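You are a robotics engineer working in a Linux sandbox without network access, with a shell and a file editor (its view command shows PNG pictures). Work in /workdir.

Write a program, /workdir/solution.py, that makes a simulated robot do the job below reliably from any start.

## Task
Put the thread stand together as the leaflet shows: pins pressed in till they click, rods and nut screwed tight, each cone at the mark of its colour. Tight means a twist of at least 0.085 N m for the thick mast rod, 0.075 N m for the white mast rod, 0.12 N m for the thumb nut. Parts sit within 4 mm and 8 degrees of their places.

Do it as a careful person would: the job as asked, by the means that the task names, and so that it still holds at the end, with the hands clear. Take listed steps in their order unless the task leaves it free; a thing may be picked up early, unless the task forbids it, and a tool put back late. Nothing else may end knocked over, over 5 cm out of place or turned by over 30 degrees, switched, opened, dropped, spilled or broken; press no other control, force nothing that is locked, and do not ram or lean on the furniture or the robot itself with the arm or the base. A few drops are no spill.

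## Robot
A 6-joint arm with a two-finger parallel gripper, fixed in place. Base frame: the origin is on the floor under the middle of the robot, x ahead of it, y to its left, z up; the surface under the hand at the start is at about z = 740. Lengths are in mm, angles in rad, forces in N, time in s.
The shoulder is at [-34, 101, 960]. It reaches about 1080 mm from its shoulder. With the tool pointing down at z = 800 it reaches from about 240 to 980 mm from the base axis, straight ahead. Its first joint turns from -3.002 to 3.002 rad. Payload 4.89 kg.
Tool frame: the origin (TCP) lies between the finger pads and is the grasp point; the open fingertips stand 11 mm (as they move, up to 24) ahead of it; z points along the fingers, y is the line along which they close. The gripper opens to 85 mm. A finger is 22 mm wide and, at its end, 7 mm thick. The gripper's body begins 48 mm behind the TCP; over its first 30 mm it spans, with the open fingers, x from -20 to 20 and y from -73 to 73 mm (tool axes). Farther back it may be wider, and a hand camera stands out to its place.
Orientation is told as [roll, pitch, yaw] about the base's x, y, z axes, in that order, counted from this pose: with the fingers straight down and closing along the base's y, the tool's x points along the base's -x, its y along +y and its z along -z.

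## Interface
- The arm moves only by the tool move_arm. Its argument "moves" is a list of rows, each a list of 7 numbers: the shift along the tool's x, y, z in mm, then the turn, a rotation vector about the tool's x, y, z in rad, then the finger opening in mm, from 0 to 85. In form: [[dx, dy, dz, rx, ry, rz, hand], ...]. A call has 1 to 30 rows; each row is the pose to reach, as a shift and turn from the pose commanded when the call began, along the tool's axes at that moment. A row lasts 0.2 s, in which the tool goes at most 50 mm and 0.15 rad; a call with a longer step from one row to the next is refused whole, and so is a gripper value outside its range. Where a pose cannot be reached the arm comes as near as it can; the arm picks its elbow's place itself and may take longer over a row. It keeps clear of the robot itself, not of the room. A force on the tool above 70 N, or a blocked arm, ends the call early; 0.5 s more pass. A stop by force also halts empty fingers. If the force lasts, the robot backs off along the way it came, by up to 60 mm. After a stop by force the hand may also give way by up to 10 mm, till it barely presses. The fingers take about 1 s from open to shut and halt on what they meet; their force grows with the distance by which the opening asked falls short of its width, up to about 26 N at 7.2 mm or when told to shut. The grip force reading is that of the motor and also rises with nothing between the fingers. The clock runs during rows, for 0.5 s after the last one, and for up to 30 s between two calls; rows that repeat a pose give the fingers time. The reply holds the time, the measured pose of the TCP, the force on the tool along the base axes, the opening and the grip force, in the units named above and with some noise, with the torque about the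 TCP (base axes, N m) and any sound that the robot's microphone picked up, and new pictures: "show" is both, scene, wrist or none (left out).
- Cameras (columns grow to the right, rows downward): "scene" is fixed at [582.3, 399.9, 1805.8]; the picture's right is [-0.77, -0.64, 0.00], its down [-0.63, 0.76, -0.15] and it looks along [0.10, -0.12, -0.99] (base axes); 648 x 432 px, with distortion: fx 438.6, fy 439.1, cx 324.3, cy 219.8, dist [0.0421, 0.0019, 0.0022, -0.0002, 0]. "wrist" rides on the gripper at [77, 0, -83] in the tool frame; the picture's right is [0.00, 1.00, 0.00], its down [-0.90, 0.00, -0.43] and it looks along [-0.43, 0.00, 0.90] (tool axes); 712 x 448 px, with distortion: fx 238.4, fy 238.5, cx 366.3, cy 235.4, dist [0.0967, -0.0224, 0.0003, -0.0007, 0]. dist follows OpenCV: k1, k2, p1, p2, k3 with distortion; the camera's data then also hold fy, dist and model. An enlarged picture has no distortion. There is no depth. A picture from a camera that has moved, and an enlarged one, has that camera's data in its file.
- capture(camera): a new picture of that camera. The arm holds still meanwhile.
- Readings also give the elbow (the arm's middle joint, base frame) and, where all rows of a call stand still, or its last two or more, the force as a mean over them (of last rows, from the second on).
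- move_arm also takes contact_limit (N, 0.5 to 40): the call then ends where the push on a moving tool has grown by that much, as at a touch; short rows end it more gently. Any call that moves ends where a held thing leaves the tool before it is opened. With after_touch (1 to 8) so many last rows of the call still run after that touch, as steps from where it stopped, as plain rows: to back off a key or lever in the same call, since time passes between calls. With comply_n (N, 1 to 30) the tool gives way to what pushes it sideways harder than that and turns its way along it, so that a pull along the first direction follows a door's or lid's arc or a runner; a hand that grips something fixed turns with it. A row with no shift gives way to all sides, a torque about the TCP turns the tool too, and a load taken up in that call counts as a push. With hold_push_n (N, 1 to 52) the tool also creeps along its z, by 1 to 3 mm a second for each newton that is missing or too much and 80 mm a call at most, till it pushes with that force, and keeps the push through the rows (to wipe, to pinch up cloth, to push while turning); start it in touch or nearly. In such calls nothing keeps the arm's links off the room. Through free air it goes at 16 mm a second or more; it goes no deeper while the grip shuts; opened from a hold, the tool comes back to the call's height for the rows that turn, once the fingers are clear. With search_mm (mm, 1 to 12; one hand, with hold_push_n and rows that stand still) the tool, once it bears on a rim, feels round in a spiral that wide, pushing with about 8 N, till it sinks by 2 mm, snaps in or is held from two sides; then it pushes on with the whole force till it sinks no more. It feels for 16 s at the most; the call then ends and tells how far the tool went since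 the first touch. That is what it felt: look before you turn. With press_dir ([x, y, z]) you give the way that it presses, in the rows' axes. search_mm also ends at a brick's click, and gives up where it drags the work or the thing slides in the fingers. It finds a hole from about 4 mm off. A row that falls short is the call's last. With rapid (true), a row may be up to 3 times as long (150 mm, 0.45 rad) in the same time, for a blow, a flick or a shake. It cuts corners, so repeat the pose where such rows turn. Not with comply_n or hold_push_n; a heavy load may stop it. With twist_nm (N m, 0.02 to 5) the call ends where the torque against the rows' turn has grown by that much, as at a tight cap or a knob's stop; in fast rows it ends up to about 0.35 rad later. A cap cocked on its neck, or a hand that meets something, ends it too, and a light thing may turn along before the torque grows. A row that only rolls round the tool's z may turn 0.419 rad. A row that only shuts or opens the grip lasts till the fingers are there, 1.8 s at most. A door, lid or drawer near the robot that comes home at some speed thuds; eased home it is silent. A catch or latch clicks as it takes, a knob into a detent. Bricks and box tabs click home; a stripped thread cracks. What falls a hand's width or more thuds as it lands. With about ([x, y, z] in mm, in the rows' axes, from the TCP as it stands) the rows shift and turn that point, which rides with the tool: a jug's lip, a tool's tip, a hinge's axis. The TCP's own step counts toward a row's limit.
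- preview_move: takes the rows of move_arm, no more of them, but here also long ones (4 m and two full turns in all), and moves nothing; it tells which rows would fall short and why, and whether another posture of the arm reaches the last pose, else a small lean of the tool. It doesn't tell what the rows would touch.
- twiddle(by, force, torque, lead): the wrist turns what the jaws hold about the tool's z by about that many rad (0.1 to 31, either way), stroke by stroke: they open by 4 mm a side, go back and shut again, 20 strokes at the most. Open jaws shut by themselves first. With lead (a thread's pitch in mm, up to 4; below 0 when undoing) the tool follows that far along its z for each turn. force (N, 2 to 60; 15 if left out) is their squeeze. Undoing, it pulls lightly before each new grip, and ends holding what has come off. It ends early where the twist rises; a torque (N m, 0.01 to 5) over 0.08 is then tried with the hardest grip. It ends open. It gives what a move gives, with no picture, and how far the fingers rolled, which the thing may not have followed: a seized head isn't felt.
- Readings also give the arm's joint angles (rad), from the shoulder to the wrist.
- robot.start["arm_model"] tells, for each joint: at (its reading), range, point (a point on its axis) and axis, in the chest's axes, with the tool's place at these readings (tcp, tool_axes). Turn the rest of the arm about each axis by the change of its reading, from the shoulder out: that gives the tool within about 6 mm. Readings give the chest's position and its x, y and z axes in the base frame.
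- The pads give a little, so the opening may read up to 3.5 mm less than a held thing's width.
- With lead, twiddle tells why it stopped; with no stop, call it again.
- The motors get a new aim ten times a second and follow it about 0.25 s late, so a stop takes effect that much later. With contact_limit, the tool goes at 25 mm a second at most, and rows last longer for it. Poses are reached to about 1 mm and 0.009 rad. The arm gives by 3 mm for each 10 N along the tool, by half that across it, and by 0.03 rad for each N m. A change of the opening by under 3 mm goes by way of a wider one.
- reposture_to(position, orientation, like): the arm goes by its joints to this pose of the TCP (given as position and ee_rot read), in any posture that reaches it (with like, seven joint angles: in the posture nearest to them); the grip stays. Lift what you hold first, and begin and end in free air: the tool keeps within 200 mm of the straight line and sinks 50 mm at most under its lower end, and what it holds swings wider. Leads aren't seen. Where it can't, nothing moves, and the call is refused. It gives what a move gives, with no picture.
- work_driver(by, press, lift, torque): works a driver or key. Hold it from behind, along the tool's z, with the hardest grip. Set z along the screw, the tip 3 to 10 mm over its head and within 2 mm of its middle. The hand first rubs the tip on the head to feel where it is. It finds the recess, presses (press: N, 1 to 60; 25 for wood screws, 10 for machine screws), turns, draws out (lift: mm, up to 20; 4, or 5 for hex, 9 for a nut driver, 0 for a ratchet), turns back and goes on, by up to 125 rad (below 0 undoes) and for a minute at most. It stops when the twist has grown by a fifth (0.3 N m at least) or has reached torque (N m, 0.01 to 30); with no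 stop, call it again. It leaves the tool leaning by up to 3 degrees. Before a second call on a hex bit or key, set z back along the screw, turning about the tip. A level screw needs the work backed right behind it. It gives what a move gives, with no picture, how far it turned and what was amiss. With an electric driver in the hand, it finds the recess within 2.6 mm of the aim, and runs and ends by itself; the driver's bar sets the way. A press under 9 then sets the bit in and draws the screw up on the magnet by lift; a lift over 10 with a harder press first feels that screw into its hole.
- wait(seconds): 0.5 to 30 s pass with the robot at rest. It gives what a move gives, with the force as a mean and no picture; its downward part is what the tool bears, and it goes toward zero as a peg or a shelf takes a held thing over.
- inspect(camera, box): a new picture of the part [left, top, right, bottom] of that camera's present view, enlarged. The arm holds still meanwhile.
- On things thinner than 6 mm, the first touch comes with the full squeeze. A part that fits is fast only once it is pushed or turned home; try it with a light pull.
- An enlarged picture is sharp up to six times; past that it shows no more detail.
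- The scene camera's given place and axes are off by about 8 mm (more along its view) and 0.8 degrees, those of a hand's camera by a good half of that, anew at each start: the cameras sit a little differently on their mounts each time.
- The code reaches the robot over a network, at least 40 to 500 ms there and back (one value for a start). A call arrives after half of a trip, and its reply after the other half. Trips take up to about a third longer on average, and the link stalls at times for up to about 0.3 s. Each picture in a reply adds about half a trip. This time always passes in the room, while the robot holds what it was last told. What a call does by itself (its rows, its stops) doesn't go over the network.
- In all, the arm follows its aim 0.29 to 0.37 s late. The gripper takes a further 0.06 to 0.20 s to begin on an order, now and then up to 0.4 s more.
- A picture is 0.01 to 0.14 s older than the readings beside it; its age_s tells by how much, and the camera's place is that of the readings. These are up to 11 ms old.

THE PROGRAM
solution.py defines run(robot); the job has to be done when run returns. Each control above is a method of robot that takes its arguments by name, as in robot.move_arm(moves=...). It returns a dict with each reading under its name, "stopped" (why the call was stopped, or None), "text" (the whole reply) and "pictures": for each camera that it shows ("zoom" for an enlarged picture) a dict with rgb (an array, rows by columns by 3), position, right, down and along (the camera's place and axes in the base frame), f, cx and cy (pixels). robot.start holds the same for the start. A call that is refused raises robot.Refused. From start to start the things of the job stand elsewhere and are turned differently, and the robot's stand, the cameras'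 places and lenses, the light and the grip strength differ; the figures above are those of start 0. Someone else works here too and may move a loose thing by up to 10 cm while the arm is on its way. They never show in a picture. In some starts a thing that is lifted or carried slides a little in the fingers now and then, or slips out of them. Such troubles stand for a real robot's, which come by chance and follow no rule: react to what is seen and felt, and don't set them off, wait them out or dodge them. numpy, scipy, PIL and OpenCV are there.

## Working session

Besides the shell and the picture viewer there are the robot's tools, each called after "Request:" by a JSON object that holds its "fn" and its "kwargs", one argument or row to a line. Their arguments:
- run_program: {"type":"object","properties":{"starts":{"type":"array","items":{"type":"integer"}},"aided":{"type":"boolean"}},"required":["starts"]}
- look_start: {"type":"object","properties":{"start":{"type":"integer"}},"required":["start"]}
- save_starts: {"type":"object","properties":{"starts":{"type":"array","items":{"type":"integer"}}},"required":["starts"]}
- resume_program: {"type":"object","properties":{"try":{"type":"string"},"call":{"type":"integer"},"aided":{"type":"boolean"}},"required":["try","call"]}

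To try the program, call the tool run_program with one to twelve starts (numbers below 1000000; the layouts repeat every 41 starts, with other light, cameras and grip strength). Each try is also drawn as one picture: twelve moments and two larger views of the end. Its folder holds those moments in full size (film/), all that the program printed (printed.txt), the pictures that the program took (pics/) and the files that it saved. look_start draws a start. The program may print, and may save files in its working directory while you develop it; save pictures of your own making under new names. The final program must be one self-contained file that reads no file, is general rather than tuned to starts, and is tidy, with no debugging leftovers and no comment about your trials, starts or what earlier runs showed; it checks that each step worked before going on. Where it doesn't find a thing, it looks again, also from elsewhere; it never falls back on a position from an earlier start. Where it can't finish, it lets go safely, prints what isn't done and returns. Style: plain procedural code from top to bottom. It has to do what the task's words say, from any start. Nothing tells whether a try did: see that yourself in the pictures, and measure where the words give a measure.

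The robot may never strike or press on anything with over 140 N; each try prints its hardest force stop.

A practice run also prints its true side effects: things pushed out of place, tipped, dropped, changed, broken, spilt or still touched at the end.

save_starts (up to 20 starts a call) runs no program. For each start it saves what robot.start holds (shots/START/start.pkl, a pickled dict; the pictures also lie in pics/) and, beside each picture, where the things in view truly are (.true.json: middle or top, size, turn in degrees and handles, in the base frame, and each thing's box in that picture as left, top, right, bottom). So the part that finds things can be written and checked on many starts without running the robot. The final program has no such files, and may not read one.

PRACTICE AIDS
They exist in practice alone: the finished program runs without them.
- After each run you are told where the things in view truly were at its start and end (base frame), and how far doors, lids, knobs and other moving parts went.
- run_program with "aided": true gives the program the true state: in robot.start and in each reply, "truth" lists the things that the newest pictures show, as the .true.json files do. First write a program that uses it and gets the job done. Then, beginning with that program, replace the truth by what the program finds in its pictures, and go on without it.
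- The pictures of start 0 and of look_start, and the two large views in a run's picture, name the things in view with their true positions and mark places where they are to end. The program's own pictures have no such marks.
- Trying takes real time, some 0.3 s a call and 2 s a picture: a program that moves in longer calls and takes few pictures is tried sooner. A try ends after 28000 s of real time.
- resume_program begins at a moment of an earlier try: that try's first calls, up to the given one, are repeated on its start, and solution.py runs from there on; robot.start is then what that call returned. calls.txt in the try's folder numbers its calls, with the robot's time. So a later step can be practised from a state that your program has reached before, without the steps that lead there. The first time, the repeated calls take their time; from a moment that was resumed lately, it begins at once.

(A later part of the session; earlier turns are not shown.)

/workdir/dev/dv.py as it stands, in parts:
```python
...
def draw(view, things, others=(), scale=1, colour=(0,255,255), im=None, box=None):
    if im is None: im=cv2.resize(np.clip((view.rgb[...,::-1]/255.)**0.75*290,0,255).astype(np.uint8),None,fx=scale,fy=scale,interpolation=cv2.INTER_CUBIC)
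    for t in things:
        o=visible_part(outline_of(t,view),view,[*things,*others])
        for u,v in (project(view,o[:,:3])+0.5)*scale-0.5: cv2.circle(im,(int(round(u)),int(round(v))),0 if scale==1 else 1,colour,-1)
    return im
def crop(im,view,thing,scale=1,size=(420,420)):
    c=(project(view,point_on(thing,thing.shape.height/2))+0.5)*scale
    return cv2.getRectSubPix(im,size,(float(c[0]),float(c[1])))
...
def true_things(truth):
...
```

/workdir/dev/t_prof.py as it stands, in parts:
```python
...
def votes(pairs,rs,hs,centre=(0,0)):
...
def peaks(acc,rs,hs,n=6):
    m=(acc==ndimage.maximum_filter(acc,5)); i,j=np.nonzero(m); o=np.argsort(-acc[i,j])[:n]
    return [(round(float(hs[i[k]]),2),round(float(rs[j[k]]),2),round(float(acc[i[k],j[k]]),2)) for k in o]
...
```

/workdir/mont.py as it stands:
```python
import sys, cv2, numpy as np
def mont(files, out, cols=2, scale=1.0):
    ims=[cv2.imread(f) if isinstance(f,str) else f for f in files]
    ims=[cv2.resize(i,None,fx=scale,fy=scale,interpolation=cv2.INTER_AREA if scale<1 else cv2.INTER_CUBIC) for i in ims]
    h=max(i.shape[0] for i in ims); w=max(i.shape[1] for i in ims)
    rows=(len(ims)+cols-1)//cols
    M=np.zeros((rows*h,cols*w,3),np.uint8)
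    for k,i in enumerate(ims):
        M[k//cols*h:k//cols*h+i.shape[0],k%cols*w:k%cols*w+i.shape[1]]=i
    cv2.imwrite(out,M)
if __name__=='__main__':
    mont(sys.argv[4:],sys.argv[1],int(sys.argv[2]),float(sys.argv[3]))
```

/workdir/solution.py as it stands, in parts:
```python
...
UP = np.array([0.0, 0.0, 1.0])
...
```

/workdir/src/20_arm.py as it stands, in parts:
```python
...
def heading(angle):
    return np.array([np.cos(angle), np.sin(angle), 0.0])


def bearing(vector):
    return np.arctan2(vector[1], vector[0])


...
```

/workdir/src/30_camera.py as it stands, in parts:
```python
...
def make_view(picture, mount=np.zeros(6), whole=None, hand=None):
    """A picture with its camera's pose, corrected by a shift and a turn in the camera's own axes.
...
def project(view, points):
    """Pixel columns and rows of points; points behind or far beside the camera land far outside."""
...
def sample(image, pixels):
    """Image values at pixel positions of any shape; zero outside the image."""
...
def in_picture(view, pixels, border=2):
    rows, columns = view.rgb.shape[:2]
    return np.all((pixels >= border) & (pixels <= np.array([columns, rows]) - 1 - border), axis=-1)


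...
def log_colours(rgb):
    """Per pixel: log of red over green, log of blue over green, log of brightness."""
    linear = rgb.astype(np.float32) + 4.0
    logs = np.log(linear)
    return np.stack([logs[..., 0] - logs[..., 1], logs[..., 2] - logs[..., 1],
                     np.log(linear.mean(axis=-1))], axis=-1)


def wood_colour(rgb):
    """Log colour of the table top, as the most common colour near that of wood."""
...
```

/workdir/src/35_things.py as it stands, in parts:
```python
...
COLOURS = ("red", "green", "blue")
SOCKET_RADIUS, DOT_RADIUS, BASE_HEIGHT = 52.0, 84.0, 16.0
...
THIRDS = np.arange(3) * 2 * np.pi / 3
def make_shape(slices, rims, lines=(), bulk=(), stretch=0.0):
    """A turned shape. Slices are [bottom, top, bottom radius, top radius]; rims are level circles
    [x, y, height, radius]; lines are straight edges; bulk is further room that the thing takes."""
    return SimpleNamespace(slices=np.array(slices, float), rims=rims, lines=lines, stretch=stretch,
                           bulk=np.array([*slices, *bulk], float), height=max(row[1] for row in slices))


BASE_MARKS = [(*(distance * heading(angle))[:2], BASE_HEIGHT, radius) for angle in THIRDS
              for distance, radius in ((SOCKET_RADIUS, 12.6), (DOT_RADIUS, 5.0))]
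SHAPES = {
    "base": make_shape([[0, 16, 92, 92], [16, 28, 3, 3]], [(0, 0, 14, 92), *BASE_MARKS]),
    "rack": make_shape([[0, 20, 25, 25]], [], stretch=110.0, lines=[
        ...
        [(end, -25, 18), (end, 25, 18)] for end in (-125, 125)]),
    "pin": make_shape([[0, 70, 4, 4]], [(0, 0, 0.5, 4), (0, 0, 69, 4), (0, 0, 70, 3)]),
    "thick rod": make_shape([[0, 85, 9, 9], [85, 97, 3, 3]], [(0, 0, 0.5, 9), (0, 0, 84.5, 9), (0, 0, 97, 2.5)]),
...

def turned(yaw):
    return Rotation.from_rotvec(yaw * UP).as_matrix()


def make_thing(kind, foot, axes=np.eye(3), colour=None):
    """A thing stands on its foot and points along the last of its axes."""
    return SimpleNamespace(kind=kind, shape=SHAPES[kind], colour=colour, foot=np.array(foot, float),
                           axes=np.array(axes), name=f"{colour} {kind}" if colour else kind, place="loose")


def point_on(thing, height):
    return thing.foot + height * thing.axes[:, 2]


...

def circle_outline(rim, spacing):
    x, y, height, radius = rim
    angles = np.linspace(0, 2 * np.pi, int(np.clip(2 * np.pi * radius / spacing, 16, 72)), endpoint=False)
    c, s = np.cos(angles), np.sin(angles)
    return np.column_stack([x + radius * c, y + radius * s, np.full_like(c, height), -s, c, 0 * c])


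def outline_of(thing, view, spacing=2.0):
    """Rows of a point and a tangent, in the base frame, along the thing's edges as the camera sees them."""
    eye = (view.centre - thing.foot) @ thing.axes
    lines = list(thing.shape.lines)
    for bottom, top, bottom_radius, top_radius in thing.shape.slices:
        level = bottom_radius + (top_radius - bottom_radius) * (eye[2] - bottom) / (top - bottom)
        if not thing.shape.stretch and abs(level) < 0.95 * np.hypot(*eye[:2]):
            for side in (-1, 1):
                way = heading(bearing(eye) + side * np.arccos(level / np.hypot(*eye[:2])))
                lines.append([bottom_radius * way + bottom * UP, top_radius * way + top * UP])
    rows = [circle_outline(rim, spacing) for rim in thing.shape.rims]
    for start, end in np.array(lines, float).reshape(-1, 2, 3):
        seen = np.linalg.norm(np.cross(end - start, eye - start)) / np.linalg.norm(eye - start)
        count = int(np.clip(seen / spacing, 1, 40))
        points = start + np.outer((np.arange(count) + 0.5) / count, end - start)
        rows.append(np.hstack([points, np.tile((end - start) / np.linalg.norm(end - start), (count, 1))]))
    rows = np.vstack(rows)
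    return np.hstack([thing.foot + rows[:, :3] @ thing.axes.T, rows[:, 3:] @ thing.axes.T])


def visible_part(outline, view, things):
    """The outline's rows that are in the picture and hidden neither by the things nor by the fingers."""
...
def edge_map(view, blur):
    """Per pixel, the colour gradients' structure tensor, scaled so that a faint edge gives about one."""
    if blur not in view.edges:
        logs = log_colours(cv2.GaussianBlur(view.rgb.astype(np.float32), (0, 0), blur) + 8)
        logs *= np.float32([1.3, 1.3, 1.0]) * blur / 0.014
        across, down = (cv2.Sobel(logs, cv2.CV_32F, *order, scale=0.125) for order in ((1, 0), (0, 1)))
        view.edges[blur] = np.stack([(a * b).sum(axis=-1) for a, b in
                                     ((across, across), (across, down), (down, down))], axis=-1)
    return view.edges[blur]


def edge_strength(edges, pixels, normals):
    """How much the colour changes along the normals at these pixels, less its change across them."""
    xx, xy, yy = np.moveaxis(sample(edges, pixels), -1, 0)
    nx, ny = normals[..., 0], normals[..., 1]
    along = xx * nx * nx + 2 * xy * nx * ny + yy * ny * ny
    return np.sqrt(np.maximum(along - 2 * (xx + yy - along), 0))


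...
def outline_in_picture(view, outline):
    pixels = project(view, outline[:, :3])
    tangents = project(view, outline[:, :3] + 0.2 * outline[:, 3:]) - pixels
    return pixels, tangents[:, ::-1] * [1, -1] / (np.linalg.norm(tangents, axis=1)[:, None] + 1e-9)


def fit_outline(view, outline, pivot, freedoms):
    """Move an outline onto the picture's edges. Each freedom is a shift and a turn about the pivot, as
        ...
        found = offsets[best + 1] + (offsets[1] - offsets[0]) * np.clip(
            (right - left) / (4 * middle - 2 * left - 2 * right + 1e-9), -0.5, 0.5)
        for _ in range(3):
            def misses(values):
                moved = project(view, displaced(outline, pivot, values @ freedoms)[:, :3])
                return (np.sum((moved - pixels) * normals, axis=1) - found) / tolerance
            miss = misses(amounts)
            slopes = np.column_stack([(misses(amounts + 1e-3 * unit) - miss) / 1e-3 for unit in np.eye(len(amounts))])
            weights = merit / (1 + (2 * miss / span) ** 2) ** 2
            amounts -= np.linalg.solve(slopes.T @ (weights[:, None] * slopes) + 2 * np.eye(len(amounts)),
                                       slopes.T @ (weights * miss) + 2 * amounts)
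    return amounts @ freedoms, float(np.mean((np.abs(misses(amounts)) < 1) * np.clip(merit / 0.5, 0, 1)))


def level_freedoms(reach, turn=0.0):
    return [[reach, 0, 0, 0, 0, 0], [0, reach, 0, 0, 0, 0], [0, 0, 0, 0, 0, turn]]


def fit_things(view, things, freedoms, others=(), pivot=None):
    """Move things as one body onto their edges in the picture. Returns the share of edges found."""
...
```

```bash
cd /workdir && python3 - <<'EOF'
s=open('/workdir/src/35_things.py').read()
s=s.replace('''        logs = log_colours(cv2.GaussianBlur(view.rgb.astype(np.float32), (0, 0), blur) + 8)
        logs *= np.float32([1.3, 1.3, 1.0]) * blur / 0.014
        across, down = (cv2.Sobel(logs, cv2.CV_32F, *order, scale=0.125) for order in ((1, 0), (0, 1)))
''','''        mix = np.float32([[1.3, -1.3, 0], [0, -1.3, 1.3], [1 / 3, 1 / 3, 1 / 3]])
        tones = cv2.GaussianBlur(view.rgb.astype(np.float32) @ mix.T, (0, 0), blur)
        faint = (cv2.GaussianBlur(tones[..., 2], (0, 0), 5 * blur)[..., None] + 12) * np.float32(0.014 / blur)
        across, down = (cv2.Sobel(tones, cv2.CV_32F, *order, scale=0.125) / faint for order in ((1, 0), (0, 1)))
''')
s=s.replace("weights = merit / (1 + (2 * miss / span) ** 2) ** 2","weights = merit / (1 + (1.2 * miss / span) ** 2)")
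s=s.replace("((SOCKET_RADIUS, 12.6), (DOT_RADIUS, 5.0))","((SOCKET_RADIUS, 12.4), (DOT_RADIUS, 5.0))")
s=s.replace("make_shape([[0, 16, 92, 92], [16, 28, 3, 3]], [(0, 0, 14, 92), *BASE_MARKS])","make_shape([[0, 14, 92, 92], [14, 16, 92, 90], [16, 28, 3, 3]], [(0, 0, 14, 92), *BASE_MARKS])")
open('/workdir/src/35_things.py','w').write(s)
EOF
python3 dev/t_cal.py | cut -c1-150; python3 dev/t_prof.py
```

```text
0 36 [0.27 0.22 0.17 0.26 0.25 0.22] mount [ 5.52 -2.33  8.06] [0.2  0.21 0.47] base [0.4  0.45 0.31] rms 0.24 sd [0.31 0.26 0.19 0.17] 1.0
1 30 [0.27 0.27 0.34 0.25 0.27] mount [ 3.23  3.79 -4.13] [ 0.27 -0.19 -0.61] base [-0.8   1.04  0.29] rms 0.15 sd [0.37 0.28 0.18 0.16] 0.8
2 30 [0.33 0.28 0.24 0.29 0.33] mount [ 1.25  5.73 -3.3 ] [ 0.08 -0.21 -0.02] base [-0.47  1.11  0.61] rms 0.13 sd [0.37 0.3  0.2  0.17] 0.7
3 36 [0.7  0.57 0.57 0.79 0.65 0.52] mount [-2.24 -0.86 -1.46] [-0.2  -0.02 -0.34] base [ 0.15 -0.16 -0.12] rms 0.07 sd [0.24 0.23 0.17 0.15] 0.9
5 30 [0.3  0.31 0.34 0.27 0.33] mount [ 2.34 -1.56 -5.52] [-0.46 -0.34  0.11] base [ 0.63 -0.28  0.66] rms 0.12 sd [0.35 0.3  0.2  0.17] 0.8
6 28 [0.24 0.25 0.26 0.26 0.25] mount [ -1.58  -0.91 -11.28] [ 0.11 -0.13 -0.17] base [-0.73  0.12  0.21] rms 0.37 sd [0.46 0.39 0.28 0.26] 0.8
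7 30 [0.37 0.28 0.38 0.29 0.34] mount [ 2.05  2.89 -2.47] [ 0.15 -0.02 -0.32] base [ 0.02  0.54 -0.31] rms 0.05 sd [0.34 0.25 0.17 0.15] 0.7
8 30 [0.62 0.52 0.53 0.62 0.63] mount [-3.41  2.65 -0.64] [ 0.17  0.69 -0.16] base [ 0.73 -0.17 -0.31] rms 0.07 sd [0.33 0.27 0.18 0.16] 0.8
12 30 [0.35 0.32 0.98 0.37 0.25] mount [ 1.94 -6.12 -6.73] [ 0.01  0.16 -0.43] base [-0.8   0.49  0.03] rms 0.14 sd [0.38 0.28 0.22 0.19] 0.8
13 30 [0.3  0.28 0.31 0.24 0.27] mount [-2.64  3.48 -5.12] [-0.54 -0.28  0.28] base [1.08 0.03 0.53] rms 0.13 sd [0.34 0.29 0.22 0.19] 0.8
17 30 [0.35 0.29 0.61 0.34 0.31] mount [ 0.09 -0.35 -4.94] [ 0.3  -0.4   0.38] base [ 1.23 -0.95  0.28] rms 0.08 sd [0.33 0.28 0.18 0.16] 0.8
19 30 [0.94 0.97 0.94 1.   0.99] mount [3.49 0.5  0.25] [ 0.14  0.38 -0.14] base [-0.62 -0.64 -0.26] rms 0.1 sd [0.35 0.29 0.2  0.17] 0.8
(0, 0) [(13.75, 92.0, 0.7), (16.5, 90.2, 0.55), (18.0, 93.6, 0.21), (16.25, 94.8, 0.2), (3.25, 87.6, 0.04), (6.0, 85.6, 0.04)]
(52, 0) [(16.0, 6.6, 0.85), (16.0, 12.3, 0.83), (14.5, 4.3, 0.8), (8.0, 3.6, 0.53), (9.25, 9.6, 0.31)]
(84, 0) [(16.0, 5.0, 0.82), (0.25, 3.0, 0.08), (-0.5, 6.9, 0.07), (0.75, 6.9, 0.07), (-2.0, 4.9, 0.05)]
[(28.0, 1.9, 0.48), (16.0, 3.0, 0.31), (23.25, 3.2, 0.28), (24.75, 1.7, 0.24), (14.25, 1.2, 0.24), (19.75, 1.0, 0.17)]
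```

```bash
cd /workdir && python3 - <<'EOF'
s=open('/workdir/src/35_things.py').read()
s=s.replace("((SOCKET_RADIUS, 12.4), (DOT_RADIUS, 5.0))","((SOCKET_RADIUS, 12.3), (DOT_RADIUS, 5.0))")
s=s.replace('''def circle_outline(rim, spacing):''','''def in_base_frame(thing, outline):
    return np.hstack([thing.foot + outline[:, :3] @ thing.axes.T, outline[:, 3:] @ thing.axes.T])


def circle_outline(rim, spacing):''')
s=s.replace('''    rows = np.vstack(rows)
    return np.hstack([thing.foot + rows[:, :3] @ thing.axes.T, rows[:, 3:] @ thing.axes.T])
''','''    return in_base_frame(thing, np.vstack(rows))
''')
open('/workdir/src/35_things.py','w').write(s)
EOF
cat > src/40_calibrate.py <<'EOF'
def solve_mount(views, base):
    """The hand camera's error on its mount and the base's true place, from views of the base's marks.
    Returns the mount, and how far the marks then miss, in mm; the base is moved."""
    values = np.array([0, 0, 0, 0, 0, 0, *base.foot, bearing(base.axes[:, 0])])
    for reach in (25.0, 5.0):
        sightings = []
        for raw in views:
            view = make_view(raw.given, values[:6], {"f": raw.native_focal}, raw.hand)
            view.edges = raw.edges
            seen = make_thing("base", values[6:9], turned(values[9]))
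            for size in (reach, 5.0):
                fit_things(view, [seen], level_freedoms(size, 0.05) + [[0, 0, 12, 0, 0, 0]])
            for mark in BASE_MARKS:
                middle = seen.foot + seen.axes @ mark[:3]
                outline = visible_part(in_base_frame(seen, circle_outline(mark, 1.0)), view, [])
                motion, quality = fit_outline(view, outline, middle, level_freedoms(3.0))
                if quality > 0.6 and len(outline) > 4 * mark[3]:
                    sightings.append((raw.given, mark[:3], project(view, middle + motion[:3])))
        if len(sightings) < 15:
            return values[:6], np.inf

        def misses(trial):
            rows = [trial[:6] / [60, 60, 60, 0.1, 0.1, 0.1]]
            for picture, mark, pixel in sightings:
                view, point = make_view(picture, trial[:6]), trial[6:9] + turned(trial[9]) @ mark
                rows.append((project(view, point) - pixel) / view.focal * np.linalg.norm(point - view.centre))
            return np.concatenate(rows)
        solution = least_squares(misses, values, loss="soft_l1", f_scale=0.15, x_scale="jac")
        values = solution.x
    base.foot, base.axes = values[6:9], turned(values[9])
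    return values[:6], float(np.percentile(np.abs(solution.fun[6:]), 80))


EOF
cat > dev/t_cal.py <<'EOF'
exec(open('/workdir/dev/dv.py').read())
ds=pickle.load(open('tmp/ds.pkl','rb'))
mounts={}; rng=np.random.default_rng(0)
for s,d in sorted(ds.items()):
    base=[t for t in true_things(d['truth']) if t.kind=='base'][0]; B0=base.foot.copy(); t0=time.time()
    base.foot[:2]+=rng.uniform(-8,8,2)
    m,e=solve_mount([make_view(p,np.zeros(6),{'f':238}) for p in d['cal']],base)
    qs=[fit_things(make_view(p,m,{'f':238}),[make_thing('base',base.foot,base.axes)],level_freedoms(3)) for p in d['cal']]
    print(s,'mount',m[:3],np.degrees(m[3:6]),'base',base.foot-B0,round(e,2),np.round(qs,2),round(time.time()-t0,1))
    mounts[s]=np.array([*m,*base.foot,bearing(base.axes[:,0])])
pickle.dump(mounts,open('tmp/mounts.pkl','wb'))
EOF
python3 dev/t_cal.py
```

```text
0 mount [ 6.05 -2.67  8.05] [0.15 0.09 0.39] base [0.34 0.39 0.38] 0.13 [0.95 0.99 0.99 0.99 1.   0.99] 1.9
1 mount [ 3.23  3.96 -4.1 ] [ 0.29 -0.19 -0.62] base [-0.75  1.06  0.25] 0.11 [0.96 0.99 1.   0.99 1.  ] 1.6
2 mount [ 1.36  5.99 -3.21] [ 0.13 -0.24  0.  ] base [-0.46  1.13  0.53] 0.11 [0.95 0.98 0.99 0.97 1.  ] 1.6
3 mount [-2.23 -0.83 -1.45] [-0.19 -0.02 -0.34] base [ 0.15 -0.17 -0.13] 0.1 [0.95 0.98 0.99 1.   0.99 0.99] 1.8
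5 mount [ 2.39 -1.42 -5.47] [-0.43 -0.35  0.09] base [ 0.63 -0.29  0.6 ] 0.11 [0.97 0.98 0.99 0.99 1.  ] 1.6
6 mount [ -1.44  -0.57 -11.12] [ 0.2  -0.14 -0.3 ] base [-0.77  0.17 -0.17] 0.1 [0.96 0.98 0.98 0.98 1.  ] 1.4
7 mount [ 2.07  2.93 -2.44] [ 0.16 -0.02 -0.32] base [ 0.03  0.54 -0.34] 0.06 [0.96 0.99 0.99 0.98 1.  ] 1.6
8 mount [-3.4   2.67 -0.62] [ 0.17  0.69 -0.16] base [ 0.73 -0.17 -0.33] 0.08 [0.94 0.98 0.98 0.99 0.99] 1.6
12 mount [ 1.94 -6.04 -6.76] [ 0.02  0.16 -0.42] base [-0.8   0.49  0.05] 0.16 [0.99 0.99 0.99 0.97 0.97] 1.5
13 mount [-2.31  3.7  -4.81] [-0.48 -0.37  0.35] base [1.11 0.02 0.24] 0.09 [0.92 0.98 0.99 0.98 0.93] 1.5
17 mount [ 0.08 -0.32 -4.9 ] [ 0.31 -0.4   0.37] base [ 1.23 -0.95  0.23] 0.08 [0.92 0.97 0.98 0.99 0.99] 1.6
19 mount [3.47 0.52 0.27] [ 0.14  0.38 -0.14] base [-0.62 -0.64 -0.27] 0.13 [0.91 0.98 0.97 1.   1.  ] 1.5
```

```bash
cd /workdir && cat > dev/t_parts.py <<'EOF'
exec(open('/workdir/dev/t_prof.py').read().split("if __name__")[0])
pairs={}; ims={}
for s,d in sorted(ds.items()):
    if not d['parts']: continue
    T=true_things(d['truth'])
    for full,z in d['parts']:
        v=make_view(z,M[s][:6],full)
        c=np.array(z['rgb'].shape[1::-1])/2
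        cand=[(np.linalg.norm(project(v,point_on(t,t.shape.height/2))-c),i) for i,t in enumerate(T) if t.kind not in('base','rack')]
        e,i=min(cand)
        if e>40: continue
        # hand pose from camera pose
        A=np.stack([z['right'],z['down'],z['along']],1)@np.array([[0,1,0],[-.905,0,-.425],[-.425,0,.905]]); v.hand=(z['position']-A@[77,0,-83],A,60)
        t=T[i]; f0=t.foot.copy()
        q=fit_things(v,[t],level_freedoms(6,0.1 if t.kind=='ring' else 0),[o for o in T if o is not t])
        pairs.setdefault(t.kind,[]).append((v,t,q,t.foot-f0,s,T))
for k,P in pairs.items():
    print(k,len(P),'q',np.round(np.percentile([p[2] for p in P],[0,50,100]),2),'err',np.round(np.percentile([np.linalg.norm(p[3]) for p in P],[50,90,100]),1))
    if len(sys.argv)>1:
        S=SHAPES[k]; rs=np.arange(1,(46 if k=='ring' else S.slices[:,2:].max()+2),0.2); hs=np.arange(-2,S.height+3,0.5)
        print('   ',peaks(votes([p[:2] for p in P][:14],rs,hs),rs,hs,9))
out=[]
for k,P in pairs.items():
    for v,t,q,e,s,T in (P[0],P[-1]):
        out.append(crop(draw(v,[t],[o for o in T if o is not t]),v,t,1,(330,400)))
mont(out,'tmp/a.png',5)
EOF
python3 dev/t_parts.py 1
```

```text
holder 30 q [0.38 0.62 0.72] err [1.5 2.2 2.8]
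    [(32.5, 4.4, 0.59), (34.5, 6.0, 0.47), (34.5, 9.6, 0.41), (-0.5, 15.8, 0.4), (29.5, 12.4, 0.33), (38.5, 7.6, 0.27), (22.5, 13.6, 0.25), (16.5, 14.4, 0.25), (27.0, 5.6, 0.22)]
cone 27 q [0.29 0.47 0.54] err [1.2 2.1 3.1]
    [(85.0, 8.4, 0.68), (80.0, 12.2, 0.59), (85.0, 11.6, 0.56), (79.0, 18.0, 0.52), (82.5, 13.4, 0.52), (87.0, 9.8, 0.48), (11.0, 25.0, 0.45), (76.5, 19.6, 0.4), (2.5, 26.0, 0.39)]
ring 9 q [0.33 0.41 0.49] err [1.2 2.5 4.2]
    [(4.0, 45.4, 0.57), (7.0, 45.8, 0.56), (10.0, 12.4, 0.5), (10.0, 3.6, 0.48), (5.0, 2.0, 0.37), (-1.5, 9.6, 0.3), (-2.0, 40.6, 0.15), (0.0, 39.2, 0.15), (1.5, 38.4, 0.15)]
nut 9 q [0.81 0.85 0.9 ] err [0.8 1.4 1.6]
    [(16.5, 3.4, 0.77), (16.0, 12.8, 0.59), (18.0, 12.0, 0.49), (11.5, 14.2, 0.44), (10.5, 1.2, 0.3), (-2.0, 10.8, 0.23), (1.5, 8.8, 0.19), (-0.5, 14.2, 0.18), (4.0, 8.0, 0.17)]
pin 7 q [0.67 0.73 0.9 ] err [1.3 1.8 1.8]
    [(71.5, 2.4, 0.6), (16.5, 4.6, 0.41), (19.5, 4.0, 0.34), (68.5, 4.0, 0.33), (65.0, 1.0, 0.15), (59.5, 4.0, 0.14), (62.0, 1.6, 0.13), (57.0, 4.0, 0.13), (60.5, 3.2, 0.11)]
thick rod 5 q [0.79 0.87 0.9 ] err [0.8 1.2 1.3]
    [(84.5, 8.8, 0.61), (97.5, 2.0, 0.57), (84.0, 2.0, 0.4), (95.5, 3.0, 0.38), (16.0, 9.8, 0.38), (19.5, 9.2, 0.34), (18.0, 9.0, 0.33), (90.5, 5.6, 0.33), (82.5, 1.0, 0.32)]
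white rod 5 q [0.76 0.81 0.83] err [0.8 1.6 1.6]
    [(96.5, 2.0, 0.56), (75.0, 8.0, 0.45), (95.0, 2.8, 0.39), (14.5, 8.4, 0.38), (75.0, 2.6, 0.37), (18.5, 8.2, 0.36), (92.0, 1.0, 0.26), (80.5, 5.4, 0.26), (91.0, 3.0, 0.24)]
```

View /workdir/tmp/a.png

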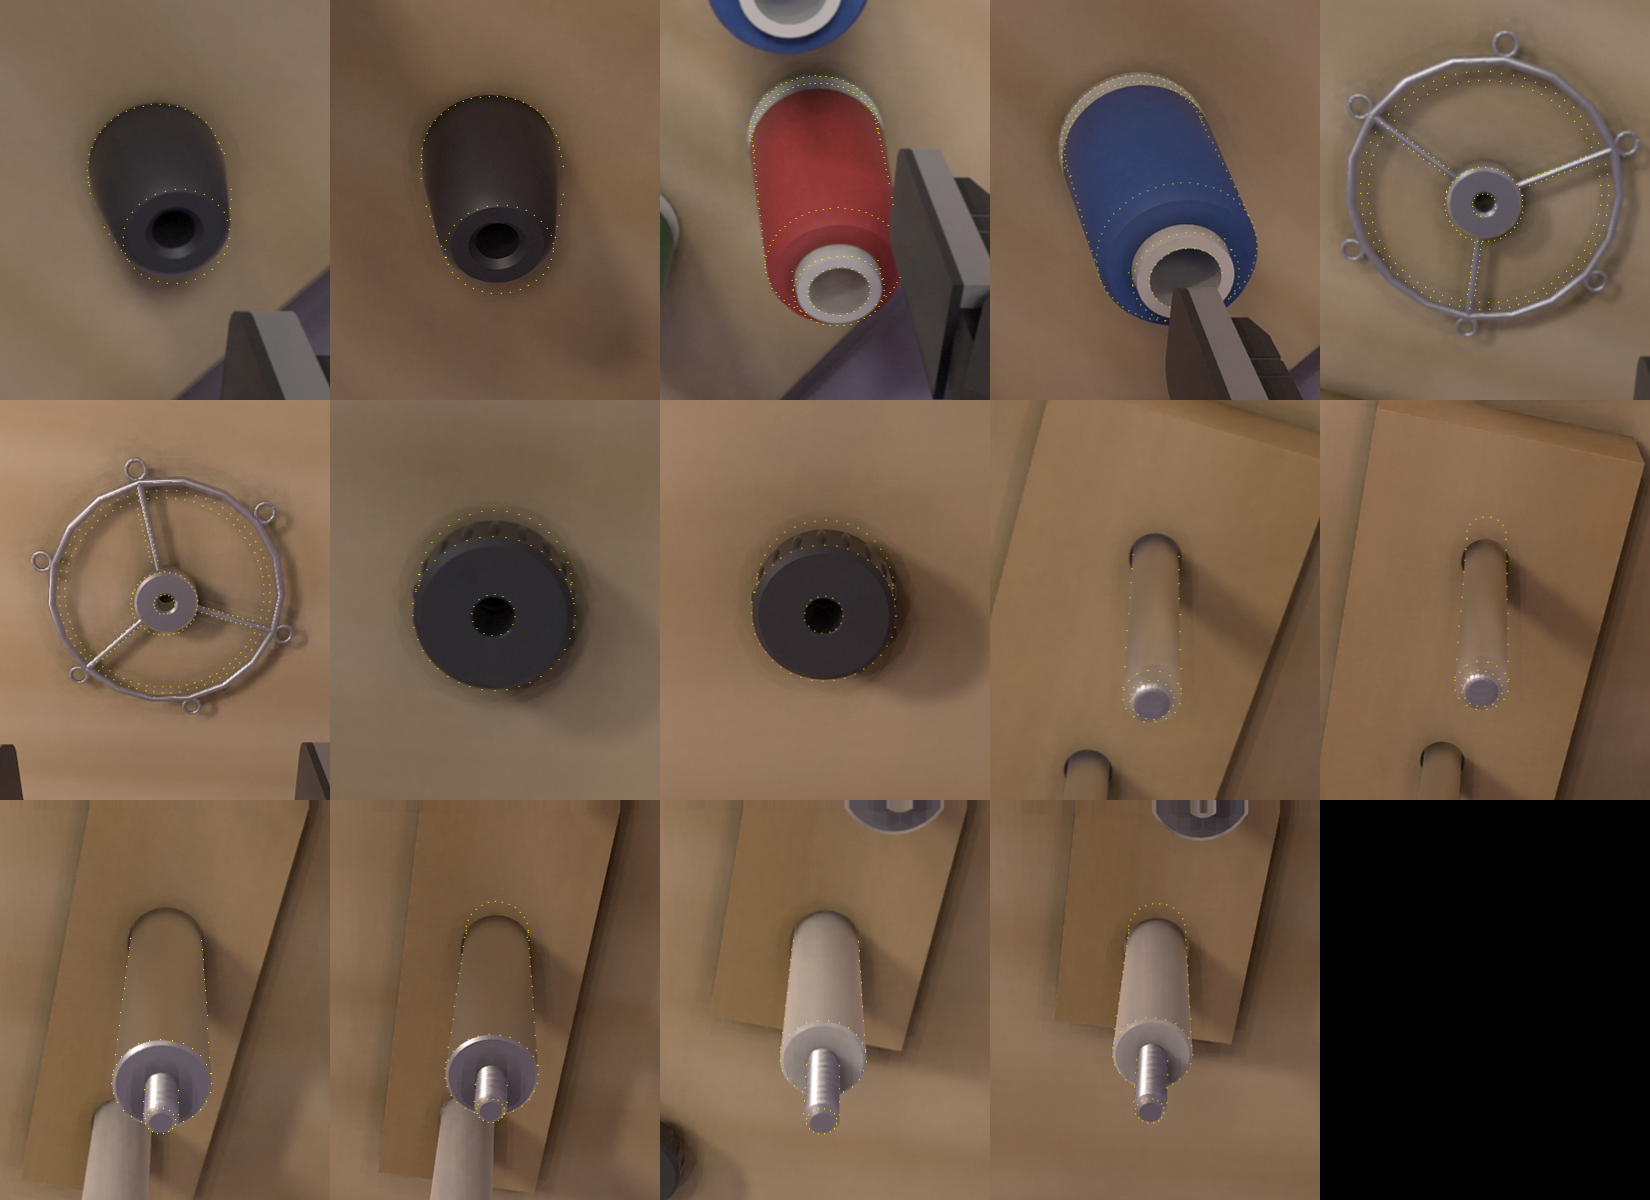

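```bash
cd /workdir && python3 - <<'EOF'
import re
s=open('/workdir/src/35_things.py').read()
a=s.index('    "pin": make_shape'); b=s.index('}\n\n\ndef turned')
s=s[:a]+'''    "pin": make_shape([[0, 68, 4, 4], [68, 70, 4, 2.5]], [(0, 0, 1.5, 4), (0, 0, 68, 4), (0, 0, 70, 2.5)]),
    "thick rod": make_shape([[0, 85, 9, 9], [85, 97, 3, 3]], [(0, 0, 0.5, 9), (0, 0, 84.5, 9), (0, 0, 97, 2)]),
    "white rod": make_shape([[0, 75, 8, 8], [75, 96, 3, 3]], [(0, 0, 0.5, 8), (0, 0, 74.5, 8), (0, 0, 96, 2)]),
    "holder": make_shape([[0, 12, 16, 15.5], [12, 30, 15.5, 12.5], [30, 36, 12.5, 9.6]],
                         [(0, 0, 0.5, 16), (0, 0, 36, 9.6), (0, 0, 36, 6), (0, 0, 34, 4.4)]),
    "cone": make_shape([[0, 11, 26, 25], [11, 76, 25, 19.8], [76, 80, 19.8, 17], [80, 85, 12.2, 11.8]],
                       [(0, 0, 0.5, 26), (0, 0, 11, 25), (0, 0, 76, 19.8), (0, 0, 80, 12.2), (0, 0, 85, 11.7),
                        (0, 0, 85, 8.4)]),
    "ring": make_shape([[0, 12, 12.5, 12.5]], [(0, 0, 12, 12.4), (0, 0, 12, 3.6), (0, 0, 6, 45.3), (0, 0, 6, 48.2)],
                       lines=[[distance * heading(angle) + side * heading(angle + np.pi / 2) + 6 * UP
                               for distance in (15, 43)] for angle in THIRDS for side in (-1.1, 1.1)],
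                       bulk=[[4, 8, 57, 57]]),
    "nut": make_shape([[0, 5, 10.5, 10.5], [5, 16, 13.3, 13.3]], [(0, 0, 5, 13.3), (0, 0, 15.5, 13), (0, 0, 16, 3.4)]),
'''+s[b:]
open('/workdir/src/35_things.py','w').write(s)
s=open('/workdir/dev/t_parts.py').read()
s=s.replace("out=[]\nfor k,P","""        if k in ('holder','cone','nut','pin'):
            hh=np.arange(2,S.height,max(3,S.height//12)); acc=np.zeros((len(hh),len(rs)))
            for v,t,*_ in P:
                for i,h in enumerate(hh):
                    eye=v.centre-t.foot; D=np.hypot(*eye[:2])
                    sl=[x for x in S.slices if x[0]<=h<=x[1]][0]; k_=(sl[3]-sl[2])/(sl[1]-sl[0])
                    for side in (-1,1):
                        lev=np.clip((rs+k_*(eye[2]-h))/D,-1,1); a=bearing(eye)+side*np.arccos(lev)
                        o=np.column_stack([t.foot[0]+rs*np.cos(a),t.foot[1]+rs*np.sin(a),t.foot[2]+h+0*a,-np.sin(a),np.cos(a),0*a])
                        e=edge_strength(edge_map(v,0.9),*outline_in_picture(v,o)); acc[i]+=e/(e+6)
            print('    side',[(int(h),round(float(rs[np.argmax(a*(abs(rs-np.interp(h,S.slices[:,:2].ravel(),S.slices[:,2:].ravel()))<3))]),1)) for h,a in zip(hh,acc)])
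out=[]
for k,P""").replace("46 if k","52 if k")
open('/workdir/dev/t_parts.py','w').write(s)
EOF
python3 dev/t_parts.py 1
```

```text
holder 30 q [0.73 0.85 0.97] err [1.2 1.7 2.6]
    [(34.0, 4.4, 0.67), (35.5, 6.0, 0.51), (35.5, 9.6, 0.5), (1.0, 15.8, 0.44), (30.5, 12.4, 0.36), (23.5, 13.6, 0.27), (18.0, 14.4, 0.25), (38.5, 7.2, 0.25), (15.5, 14.8, 0.24)]
    side [(2, 15.6), (5, 15.6), (8, 15.4), (11, 15.2), (14, 14.6), (17, 14.2), (20, 13.8), (23, 13.4), (26, 12.8), (29, 12.4), (32, 11.6), (35, 10.0)]
cone 27 q [0.54 0.87 0.91] err [1.2 1.8 2.5]
    [(85.0, 8.4, 0.69), (80.0, 12.2, 0.58), (85.0, 11.6, 0.57), (79.0, 18.0, 0.53), (82.0, 13.4, 0.52), (87.0, 9.8, 0.51), (83.0, 14.4, 0.47), (11.5, 25.2, 0.45), (76.5, 19.6, 0.4)]
    side [(2, 25.2), (9, 25.2), (16, 24.8), (23, 24.2), (30, 23.4), (37, 23.0), (44, 22.4), (51, 21.8), (58, 21.2), (65, 20.6), (72, 20.0), (79, 17.8)]
ring 9 q [0.51 0.61 0.65] err [1.  1.7 1.7]
    [(12.0, 3.4, 0.74), (12.0, 12.4, 0.66), (5.0, 45.8, 0.62), (8.5, 46.2, 0.62), (9.0, 45.2, 0.61), (6.5, 44.6, 0.61), (7.0, 2.2, 0.6), (14.0, 4.4, 0.57), (14.0, 11.4, 0.54)]
nut 9 q [0.82 0.85 0.92] err [0.8 1.4 1.5]
    [(16.0, 3.4, 0.77), (15.0, 13.0, 0.59), (17.5, 12.0, 0.49), (11.0, 14.4, 0.45), (9.5, 1.2, 0.31), (17.0, 15.2, 0.23), (0.5, 8.8, 0.18), (-1.5, 14.2, 0.18), (3.5, 8.0, 0.17)]
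    side [(2, 12.2), (5, 12.4), (8, 12.6), (11, 13.2), (14, 13.2)]
pin 7 q [0.72 0.78 0.9 ] err [1.  1.3 1.5]
    [(70.0, 2.4, 0.59), (15.0, 4.6, 0.41), (18.0, 4.0, 0.34), (67.5, 4.0, 0.32), (6.0, 1.6, 0.18), (66.0, 1.2, 0.15), (64.0, 1.0, 0.15), (57.5, 4.2, 0.14), (55.5, 4.0, 0.13)]
    side [(2, 5.8), (7, 4.2), (12, 4.4), (17, 4.0), (22, 4.0), (27, 4.0), (32, 4.0), (37, 4.0), (42, 4.0), (47, 4.0), (52, 4.0), (57, 4.0), (62, 4.0), (67, 4.0)]
thick rod 5 q [0.93 0.99 1.  ] err [0.7 1.2 1.5]
    [(84.0, 8.8, 0.6), (97.0, 2.0, 0.57), (84.0, 2.2, 0.41), (95.5, 3.0, 0.39), (15.5, 9.8, 0.38), (90.5, 5.8, 0.34), (19.0, 9.2, 0.33), (82.0, 1.0, 0.32), (89.0, 6.6, 0.28)]
white rod 5 q [0.87 0.91 0.92] err [0.9 1.4 1.4]
    [(96.0, 2.0, 0.56), (74.5, 8.0, 0.46), (94.5, 2.8, 0.39), (14.0, 8.4, 0.37), (74.5, 2.6, 0.37), (17.5, 8.2, 0.36), (91.5, 1.0, 0.28), (80.5, 5.6, 0.27), (90.5, 3.0, 0.24)]
```

```bash
cd /workdir && python3 - <<'EOF'
s=open('/workdir/src/35_things.py').read()
s=s.replace("[[0, 12, 16, 15.5], [12, 30, 15.5, 12.5], [30, 36, 12.5, 9.6]]","[[0, 9, 15.8, 15.4], [9, 31, 15.4, 12.1], [31, 36, 12.1, 9.6]]").replace("[(0, 0, 0.5, 16), (0, 0, 36, 9.6), (0, 0, 36, 6), (0, 0, 34, 4.4)]","[(0, 0, 0.5, 15.8), (0, 0, 36, 9.6), (0, 0, 36, 6), (0, 0, 34.3, 4.4)]")
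s=s.replace("[[0, 11, 26, 25], [11, 76, 25, 19.8], [76, 80, 19.8, 17], [80, 85, 12.2, 11.8]]","[[0, 11, 26, 25.2], [11, 76, 25.2, 19.6], [76, 79, 19.6, 18], [79, 85, 12.2, 11.7]]")
s=s.replace("(0, 0, 11, 25), (0, 0, 76, 19.8), (0, 0, 80, 12.2), (0, 0, 85, 11.7),","(0, 0, 11.3, 25.2), (0, 0, 79, 18), (0, 0, 80, 12.2), (0, 0, 85, 11.6),")
s=s.replace("(0, 0, 12, 3.6), (0, 0, 6, 45.3), (0, 0, 6, 48.2)","(0, 0, 12, 3.5), (0, 0, 6, 44.7), (0, 0, 6, 47.5)")
s=s.replace("(0, 0, 84.5, 9)","(0, 0, 84.5, 8.8)")
open('/workdir/src/35_things.py','w').write(s)
EOF
python3 dev/t_parts.py; cat > dev/t_ring.py <<'EOF'
exec(open('/workdir/dev/t_parts.py').read().split("for k,P in pairs")[0])
rs=np.arange(42,50,0.25); print(rs); 
print(votes([p[:2] for p in pairs['ring']],rs,np.array([4.,6,8])))
EOF
python3 dev/t_ring.py
```

```text
holder 30 q [0.9  0.94 0.98] err [1.2 1.6 2.6]
cone 27 q [0.5  0.92 0.96] err [1.2 1.8 2.5]
ring 9 q [0.6  0.64 0.72] err [0.9 1.5 1.5]
nut 9 q [0.82 0.85 0.92] err [0.8 1.4 1.5]
pin 7 q [0.72 0.78 0.9 ] err [1.  1.3 1.5]
thick rod 5 q [0.92 0.97 1.  ] err [0.8 1.2 1.4]
white rod 5 q [0.87 0.91 0.92] err [0.9 1.4 1.4]
[42.   42.25 42.5  42.75 43.   43.25 43.5  43.75 44.   44.25 44.5  44.75 45.   45.25 45.5  45.75 46.   46.25 46.5  46.75 47.   47.25 47.5  47.75 48.   48.25 48.5  48.75
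 49.   49.25 49.5  49.75]
[[0.11 0.12 0.15 0.19 0.24 0.29 0.33 0.38 0.43 0.48 0.53 0.56 0.57 0.6  0.62 0.63 0.62 0.61 0.58 0.54 0.51 0.49 0.46 0.42 0.38 0.34 0.31 0.27 0.25 0.23 0.21 0.19]
 [0.12 0.13 0.16 0.21 0.29 0.38 0.45 0.51 0.55 0.59 0.61 0.61 0.6  0.59 0.6  0.59 0.59 0.61 0.59 0.57 0.55 0.51 0.46 0.4  0.32 0.26 0.21 0.18 0.16 0.15 0.14 0.14]
 [0.17 0.2  0.25 0.33 0.41 0.49 0.56 0.59 0.6  0.59 0.57 0.57 0.59 0.6  0.6  0.6  0.61 0.62 0.61 0.57 0.51 0.44 0.35 0.27 0.2  0.16 0.14 0.13 0.14 0.14 0.14 0.14]]
```

```bash
cd /workdir && sed -i 's/(0, 0, 6, 44.7), (0, 0, 6, 47.5)/(0, 0, 6, 44.6), (0, 0, 6, 47)/' src/35_things.py && cat > dev/t_col.py <<'EOF'
exec(open('/workdir/dev/dv.py').read())
ds=pickle.load(open('tmp/ds.pkl','rb')); M=pickle.load(open('tmp/mounts.pkl','rb'))
st={}
for s,d in sorted(ds.items()):
    T=true_things(d['truth']); b=make_thing('base',M[s][6:9],turned(M[s][9]))
    v=make_view(d['mosaic'],np.zeros(6),d['scene']); bb=make_thing('base',b.foot,b.axes)
    q=fit_things(v,[bb],level_freedoms(35,0.03)); q=fit_things(v,[bb],level_freedoms(5,0.03)+[[0,0,20,0,0,0]]); off=bb.foot-b.foot
    print(s,'scene q',round(q,2),'off',off,'wood',wood_colour(v.rgb), 'wrist wood', [wood_colour(f['rgb']) for f,z in d['parts'][:11:5]])
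    views=[('scene',v,off,wood_colour(v.rgb))]+[('wrist',make_view(f,M[s][:6]),0*off,wood_colour(d['parts'][-1][0]['rgb'])) for f,z in d['parts']]
    for cam,v,off,w in views:
        L=log_colours(cv2.GaussianBlur(v.rgb,(0,0),1))-w
        def add(n,p):
            px=project(v,p+off)
            if in_picture(v,px) and (cam=='scene' or np.linalg.norm(px-[356,200])<110): st.setdefault((n,cam),[]).append(sample(L,px[None])[0])
        add('white',b.foot+b.axes@[-40,0,16])
        for c,a in zip(COLOURS,THIRDS): add(c+' dot',b.foot+b.axes@(84*heading(a)+16*UP))
        for t in T:
            if t.kind=='base': continue
            t2=make_thing(t.kind,t.foot+off,t.axes); fit_things(v,[t2],level_freedoms(8 if cam=='scene' else 3)); t2.foot-=off
            e=v.centre-t2.foot; e[2]=0; e/=np.linalg.norm(e)
            add(t.name,{'cone':point_on(t2,45)+22*e,'holder':point_on(t2,20)+13*e,'nut':point_on(t2,16)+8*e,'ring':point_on(t2,12)+8*e,'pin':point_on(t2,70),'thick rod':point_on(t2,85)+6*e,'white rod':point_on(t2,75)+5.5*e,'rack':t2.foot+t2.axes@[-78,12,20]}[t.kind])
for k,v in sorted(st.items()):
    v=np.array(v); print(k,len(v),*[np.percentile(v[:,i],[8,50,92]) for i in range(3)])
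EOF
python3 dev/t_col.py
```

```text
0 scene q 0.99 off [ 3.51 -1.62 -4.38] wood [ 0.23 -0.28  4.67] wrist wood []
1 scene q 0.95 off [ -6.19  -1.5  -15.79] wood [ 0.23 -0.22  4.49] wrist wood [array([ 0.2 , -0.25,  4.38], dtype=float32), array([ 0.21, -0.26,  4.5 ], dtype=float32), array([ 0.2 , -0.26,  4.66], dtype=float32)]
2 scene q 0.99 off [ 11.92 -14.9   -5.2 ] wood [ 0.27 -0.34  4.58] wrist wood [array([ 0.24, -0.35,  4.69], dtype=float32), array([ 0.25, -0.35,  4.45], dtype=float32), array([ 0.24, -0.36,  4.67], dtype=float32)]
3 scene q 0.99 off [-6.29 18.41 -6.52] wood [ 0.01 -0.16  4.68] wrist wood []
5 scene q 0.98 off [ -1.92  10.69 -15.07] wood [ 0.22 -0.31  4.47] wrist wood [array([ 0.25, -0.3 ,  4.52], dtype=float32), array([ 0.25, -0.3 ,  4.41], dtype=float32), array([ 0.25, -0.31,  4.7 ], dtype=float32)]
6 scene q 1.0 off [ 9.04 -5.2   3.16] wood [ 0.27 -0.32  4.37] wrist wood [array([ 0.26, -0.28,  4.51], dtype=float32), array([ 0.26, -0.28,  4.58], dtype=float32), array([ 0.26, -0.3 ,  4.73], dtype=float32)]
7 scene q 0.99 off [-10.63   3.58  13.76] wood [ 0.25 -0.31  4.63] wrist wood [array([ 0.26, -0.32,  4.55], dtype=float32), array([ 0.26, -0.32,  4.48], dtype=float32), array([ 0.25, -0.34,  4.63], dtype=float32)]
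8 scene q 0.98 off [-6.41 -0.51 -4.69] wood [ 0.2  -0.29  4.62] wrist wood [array([ 0.2 , -0.29,  4.86], dtype=float32), array([ 0.2 , -0.29,  4.78], dtype=float32), array([ 0.18, -0.29,  4.9 ], dtype=float32)]
12 scene q 0.98 off [11.01  2.74  7.09] wood [ 0.2  -0.3   4.57] wrist wood [array([ 0.23, -0.32,  4.43], dtype=float32), array([ 0.23, -0.32,  4.37], dtype=float32), array([ 0.23, -0.33,  4.57], dtype=float32)]
13 scene q 0.97 off [-10.84  13.14 -10.82] wood [ 0.22 -0.3   4.66] wrist wood [array([ 0.17, -0.27,  4.56], dtype=float32), array([ 0.17, -0.28,  4.57], dtype=float32), array([ 0.17, -0.27,  4.54], dtype=float32)]
17 scene q 0.99 off [5.09 2.48 8.5 ] wood [ 0.29 -0.35  4.48] wrist wood [array([ 0.25, -0.29,  4.34], dtype=float32), array([ 0.25, -0.28,  4.48], dtype=float32), array([ 0.25, -0.3 ,  4.54], dtype=float32)]
19 scene q 0.96 off [-2.6   6.45  4.68] wood [ 0.24 -0.3   4.5 ] wrist wood [array([ 0.28, -0.3 ,  4.44], dtype=float32), array([ 0.28, -0.29,  4.49], dtype=float32), array([ 0.27, -0.31,  4.74], dtype=float32)]
('blue cone', 'scene') 12 [-0.52 -0.48 -0.32] [0.75 0.84 0.88] [-0.69 -0.57 -0.56]
('blue cone', 'wrist') 20 [-0.53 -0.5  -0.26] [0.73 0.86 0.9 ] [-1.01 -0.76 -0.53]
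('blue dot', 'scene') 12 [-0.56 -0.5  -0.44] [0.81 0.86 0.9 ] [-0.67 -0.57 -0.46]
('blue dot', 'wrist') 1 [-0.48 -0.48 -0.48] [0.87 0.87 0.87] [-0.69 -0.69 -0.69]
('green cone', 'scene') 12 [-0.77 -0.72 -0.69] [-0.24 -0.23 -0.21] [-0.99 -0.78 -0.69]
('green cone', 'wrist') 17 [-0.75 -0.73 -0.67] [-0.24 -0.22 -0.21] [-1.01 -0.85 -0.73]
('green dot', 'scene') 12 [-0.74 -0.7  -0.64] [-0.17 -0.16 -0.11] [-0.65 -0.59 -0.5 ]
('green dot', 'wrist') 7 [-0.71 -0.64 -0.2 ] [-0.15 -0.12  0.13] [-1.  -0.9 -0.7]
('holder', 'scene') 36 [-0.11 -0.08  0.02] [0.17 0.26 0.31] [-1.43 -1.19 -1.04]
('holder', 'wrist') 53 [-0.11 -0.08 -0.02] [0.2  0.27 0.31] [-1.59 -1.24 -1.06]
('nut', 'scene') 12 [-0.15 -0.13 -0.09] [0.33 0.35 0.36] [-1.18 -1.11 -1.07]
('nut', 'wrist') 20 [-0.15 -0.13 -0.1 ] [0.32 0.35 0.37] [-1.29 -1.21 -1.06]
('pin', 'scene') 32 [-0.15 -0.12 -0.1 ] [0.29 0.31 0.34] [-0.28 -0.14  0.09]
('pin', 'wrist') 32 [-0.12 -0.1  -0.08] [0.34 0.37 0.39] [-0.57 -0.46 -0.32]
('rack', 'scene') 4 [0.05 0.06 0.06] [-0.13 -0.1  -0.09] [-0.26 -0.2  -0.17]
('rack', 'wrist') 4 [-0.08  0.03  0.07] [-0.08  0.    0.21] [-0.57 -0.47 -0.18]
('red cone', 'scene') 12 [0.88 0.95 0.98] [0.15 0.17 0.21] [-0.81 -0.74 -0.64]
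('red cone', 'wrist') 15 [0.84 0.96 0.98] [0.17 0.19 0.23] [-0.98 -0.74 -0.63]
('red dot', 'scene') 12 [0.83 0.87 0.97] [0.24 0.25 0.27] [-0.62 -0.56 -0.48]
('red dot', 'wrist') 10 [0.58 0.9  0.92] [0.22 0.26 0.29] [-0.94 -0.77 -0.54]
('ring', 'scene') 12 [-0.17 -0.16 -0.14] [0.28 0.29 0.31] [-0.01  0.15  0.37]
('ring', 'wrist') 11 [-0.13 -0.12 -0.1 ] [0.35 0.37 0.39] [-0.47 -0.39 -0.31]
('thick rod', 'scene') 12 [-0.15 -0.13 -0.12] [0.33 0.35 0.39] [-0.46 -0.35 -0.27]
('thick rod', 'wrist') 20 [-0.15 -0.13 -0.12] [0.33 0.36 0.41] [-0.72 -0.62 -0.35]
('white', 'scene') 12 [-0.14 -0.13 -0.12] [0.19 0.19 0.21] [0.16 0.24 0.31]
('white rod', 'scene') 12 [-0.15 -0.14 -0.14] [0.23 0.23 0.24] [-0.01  0.11  0.17]
('white rod', 'wrist') 20 [-0.15 -0.14 -0.13] [0.24 0.25 0.26] [-0.25 -0.13  0.1 ]
```

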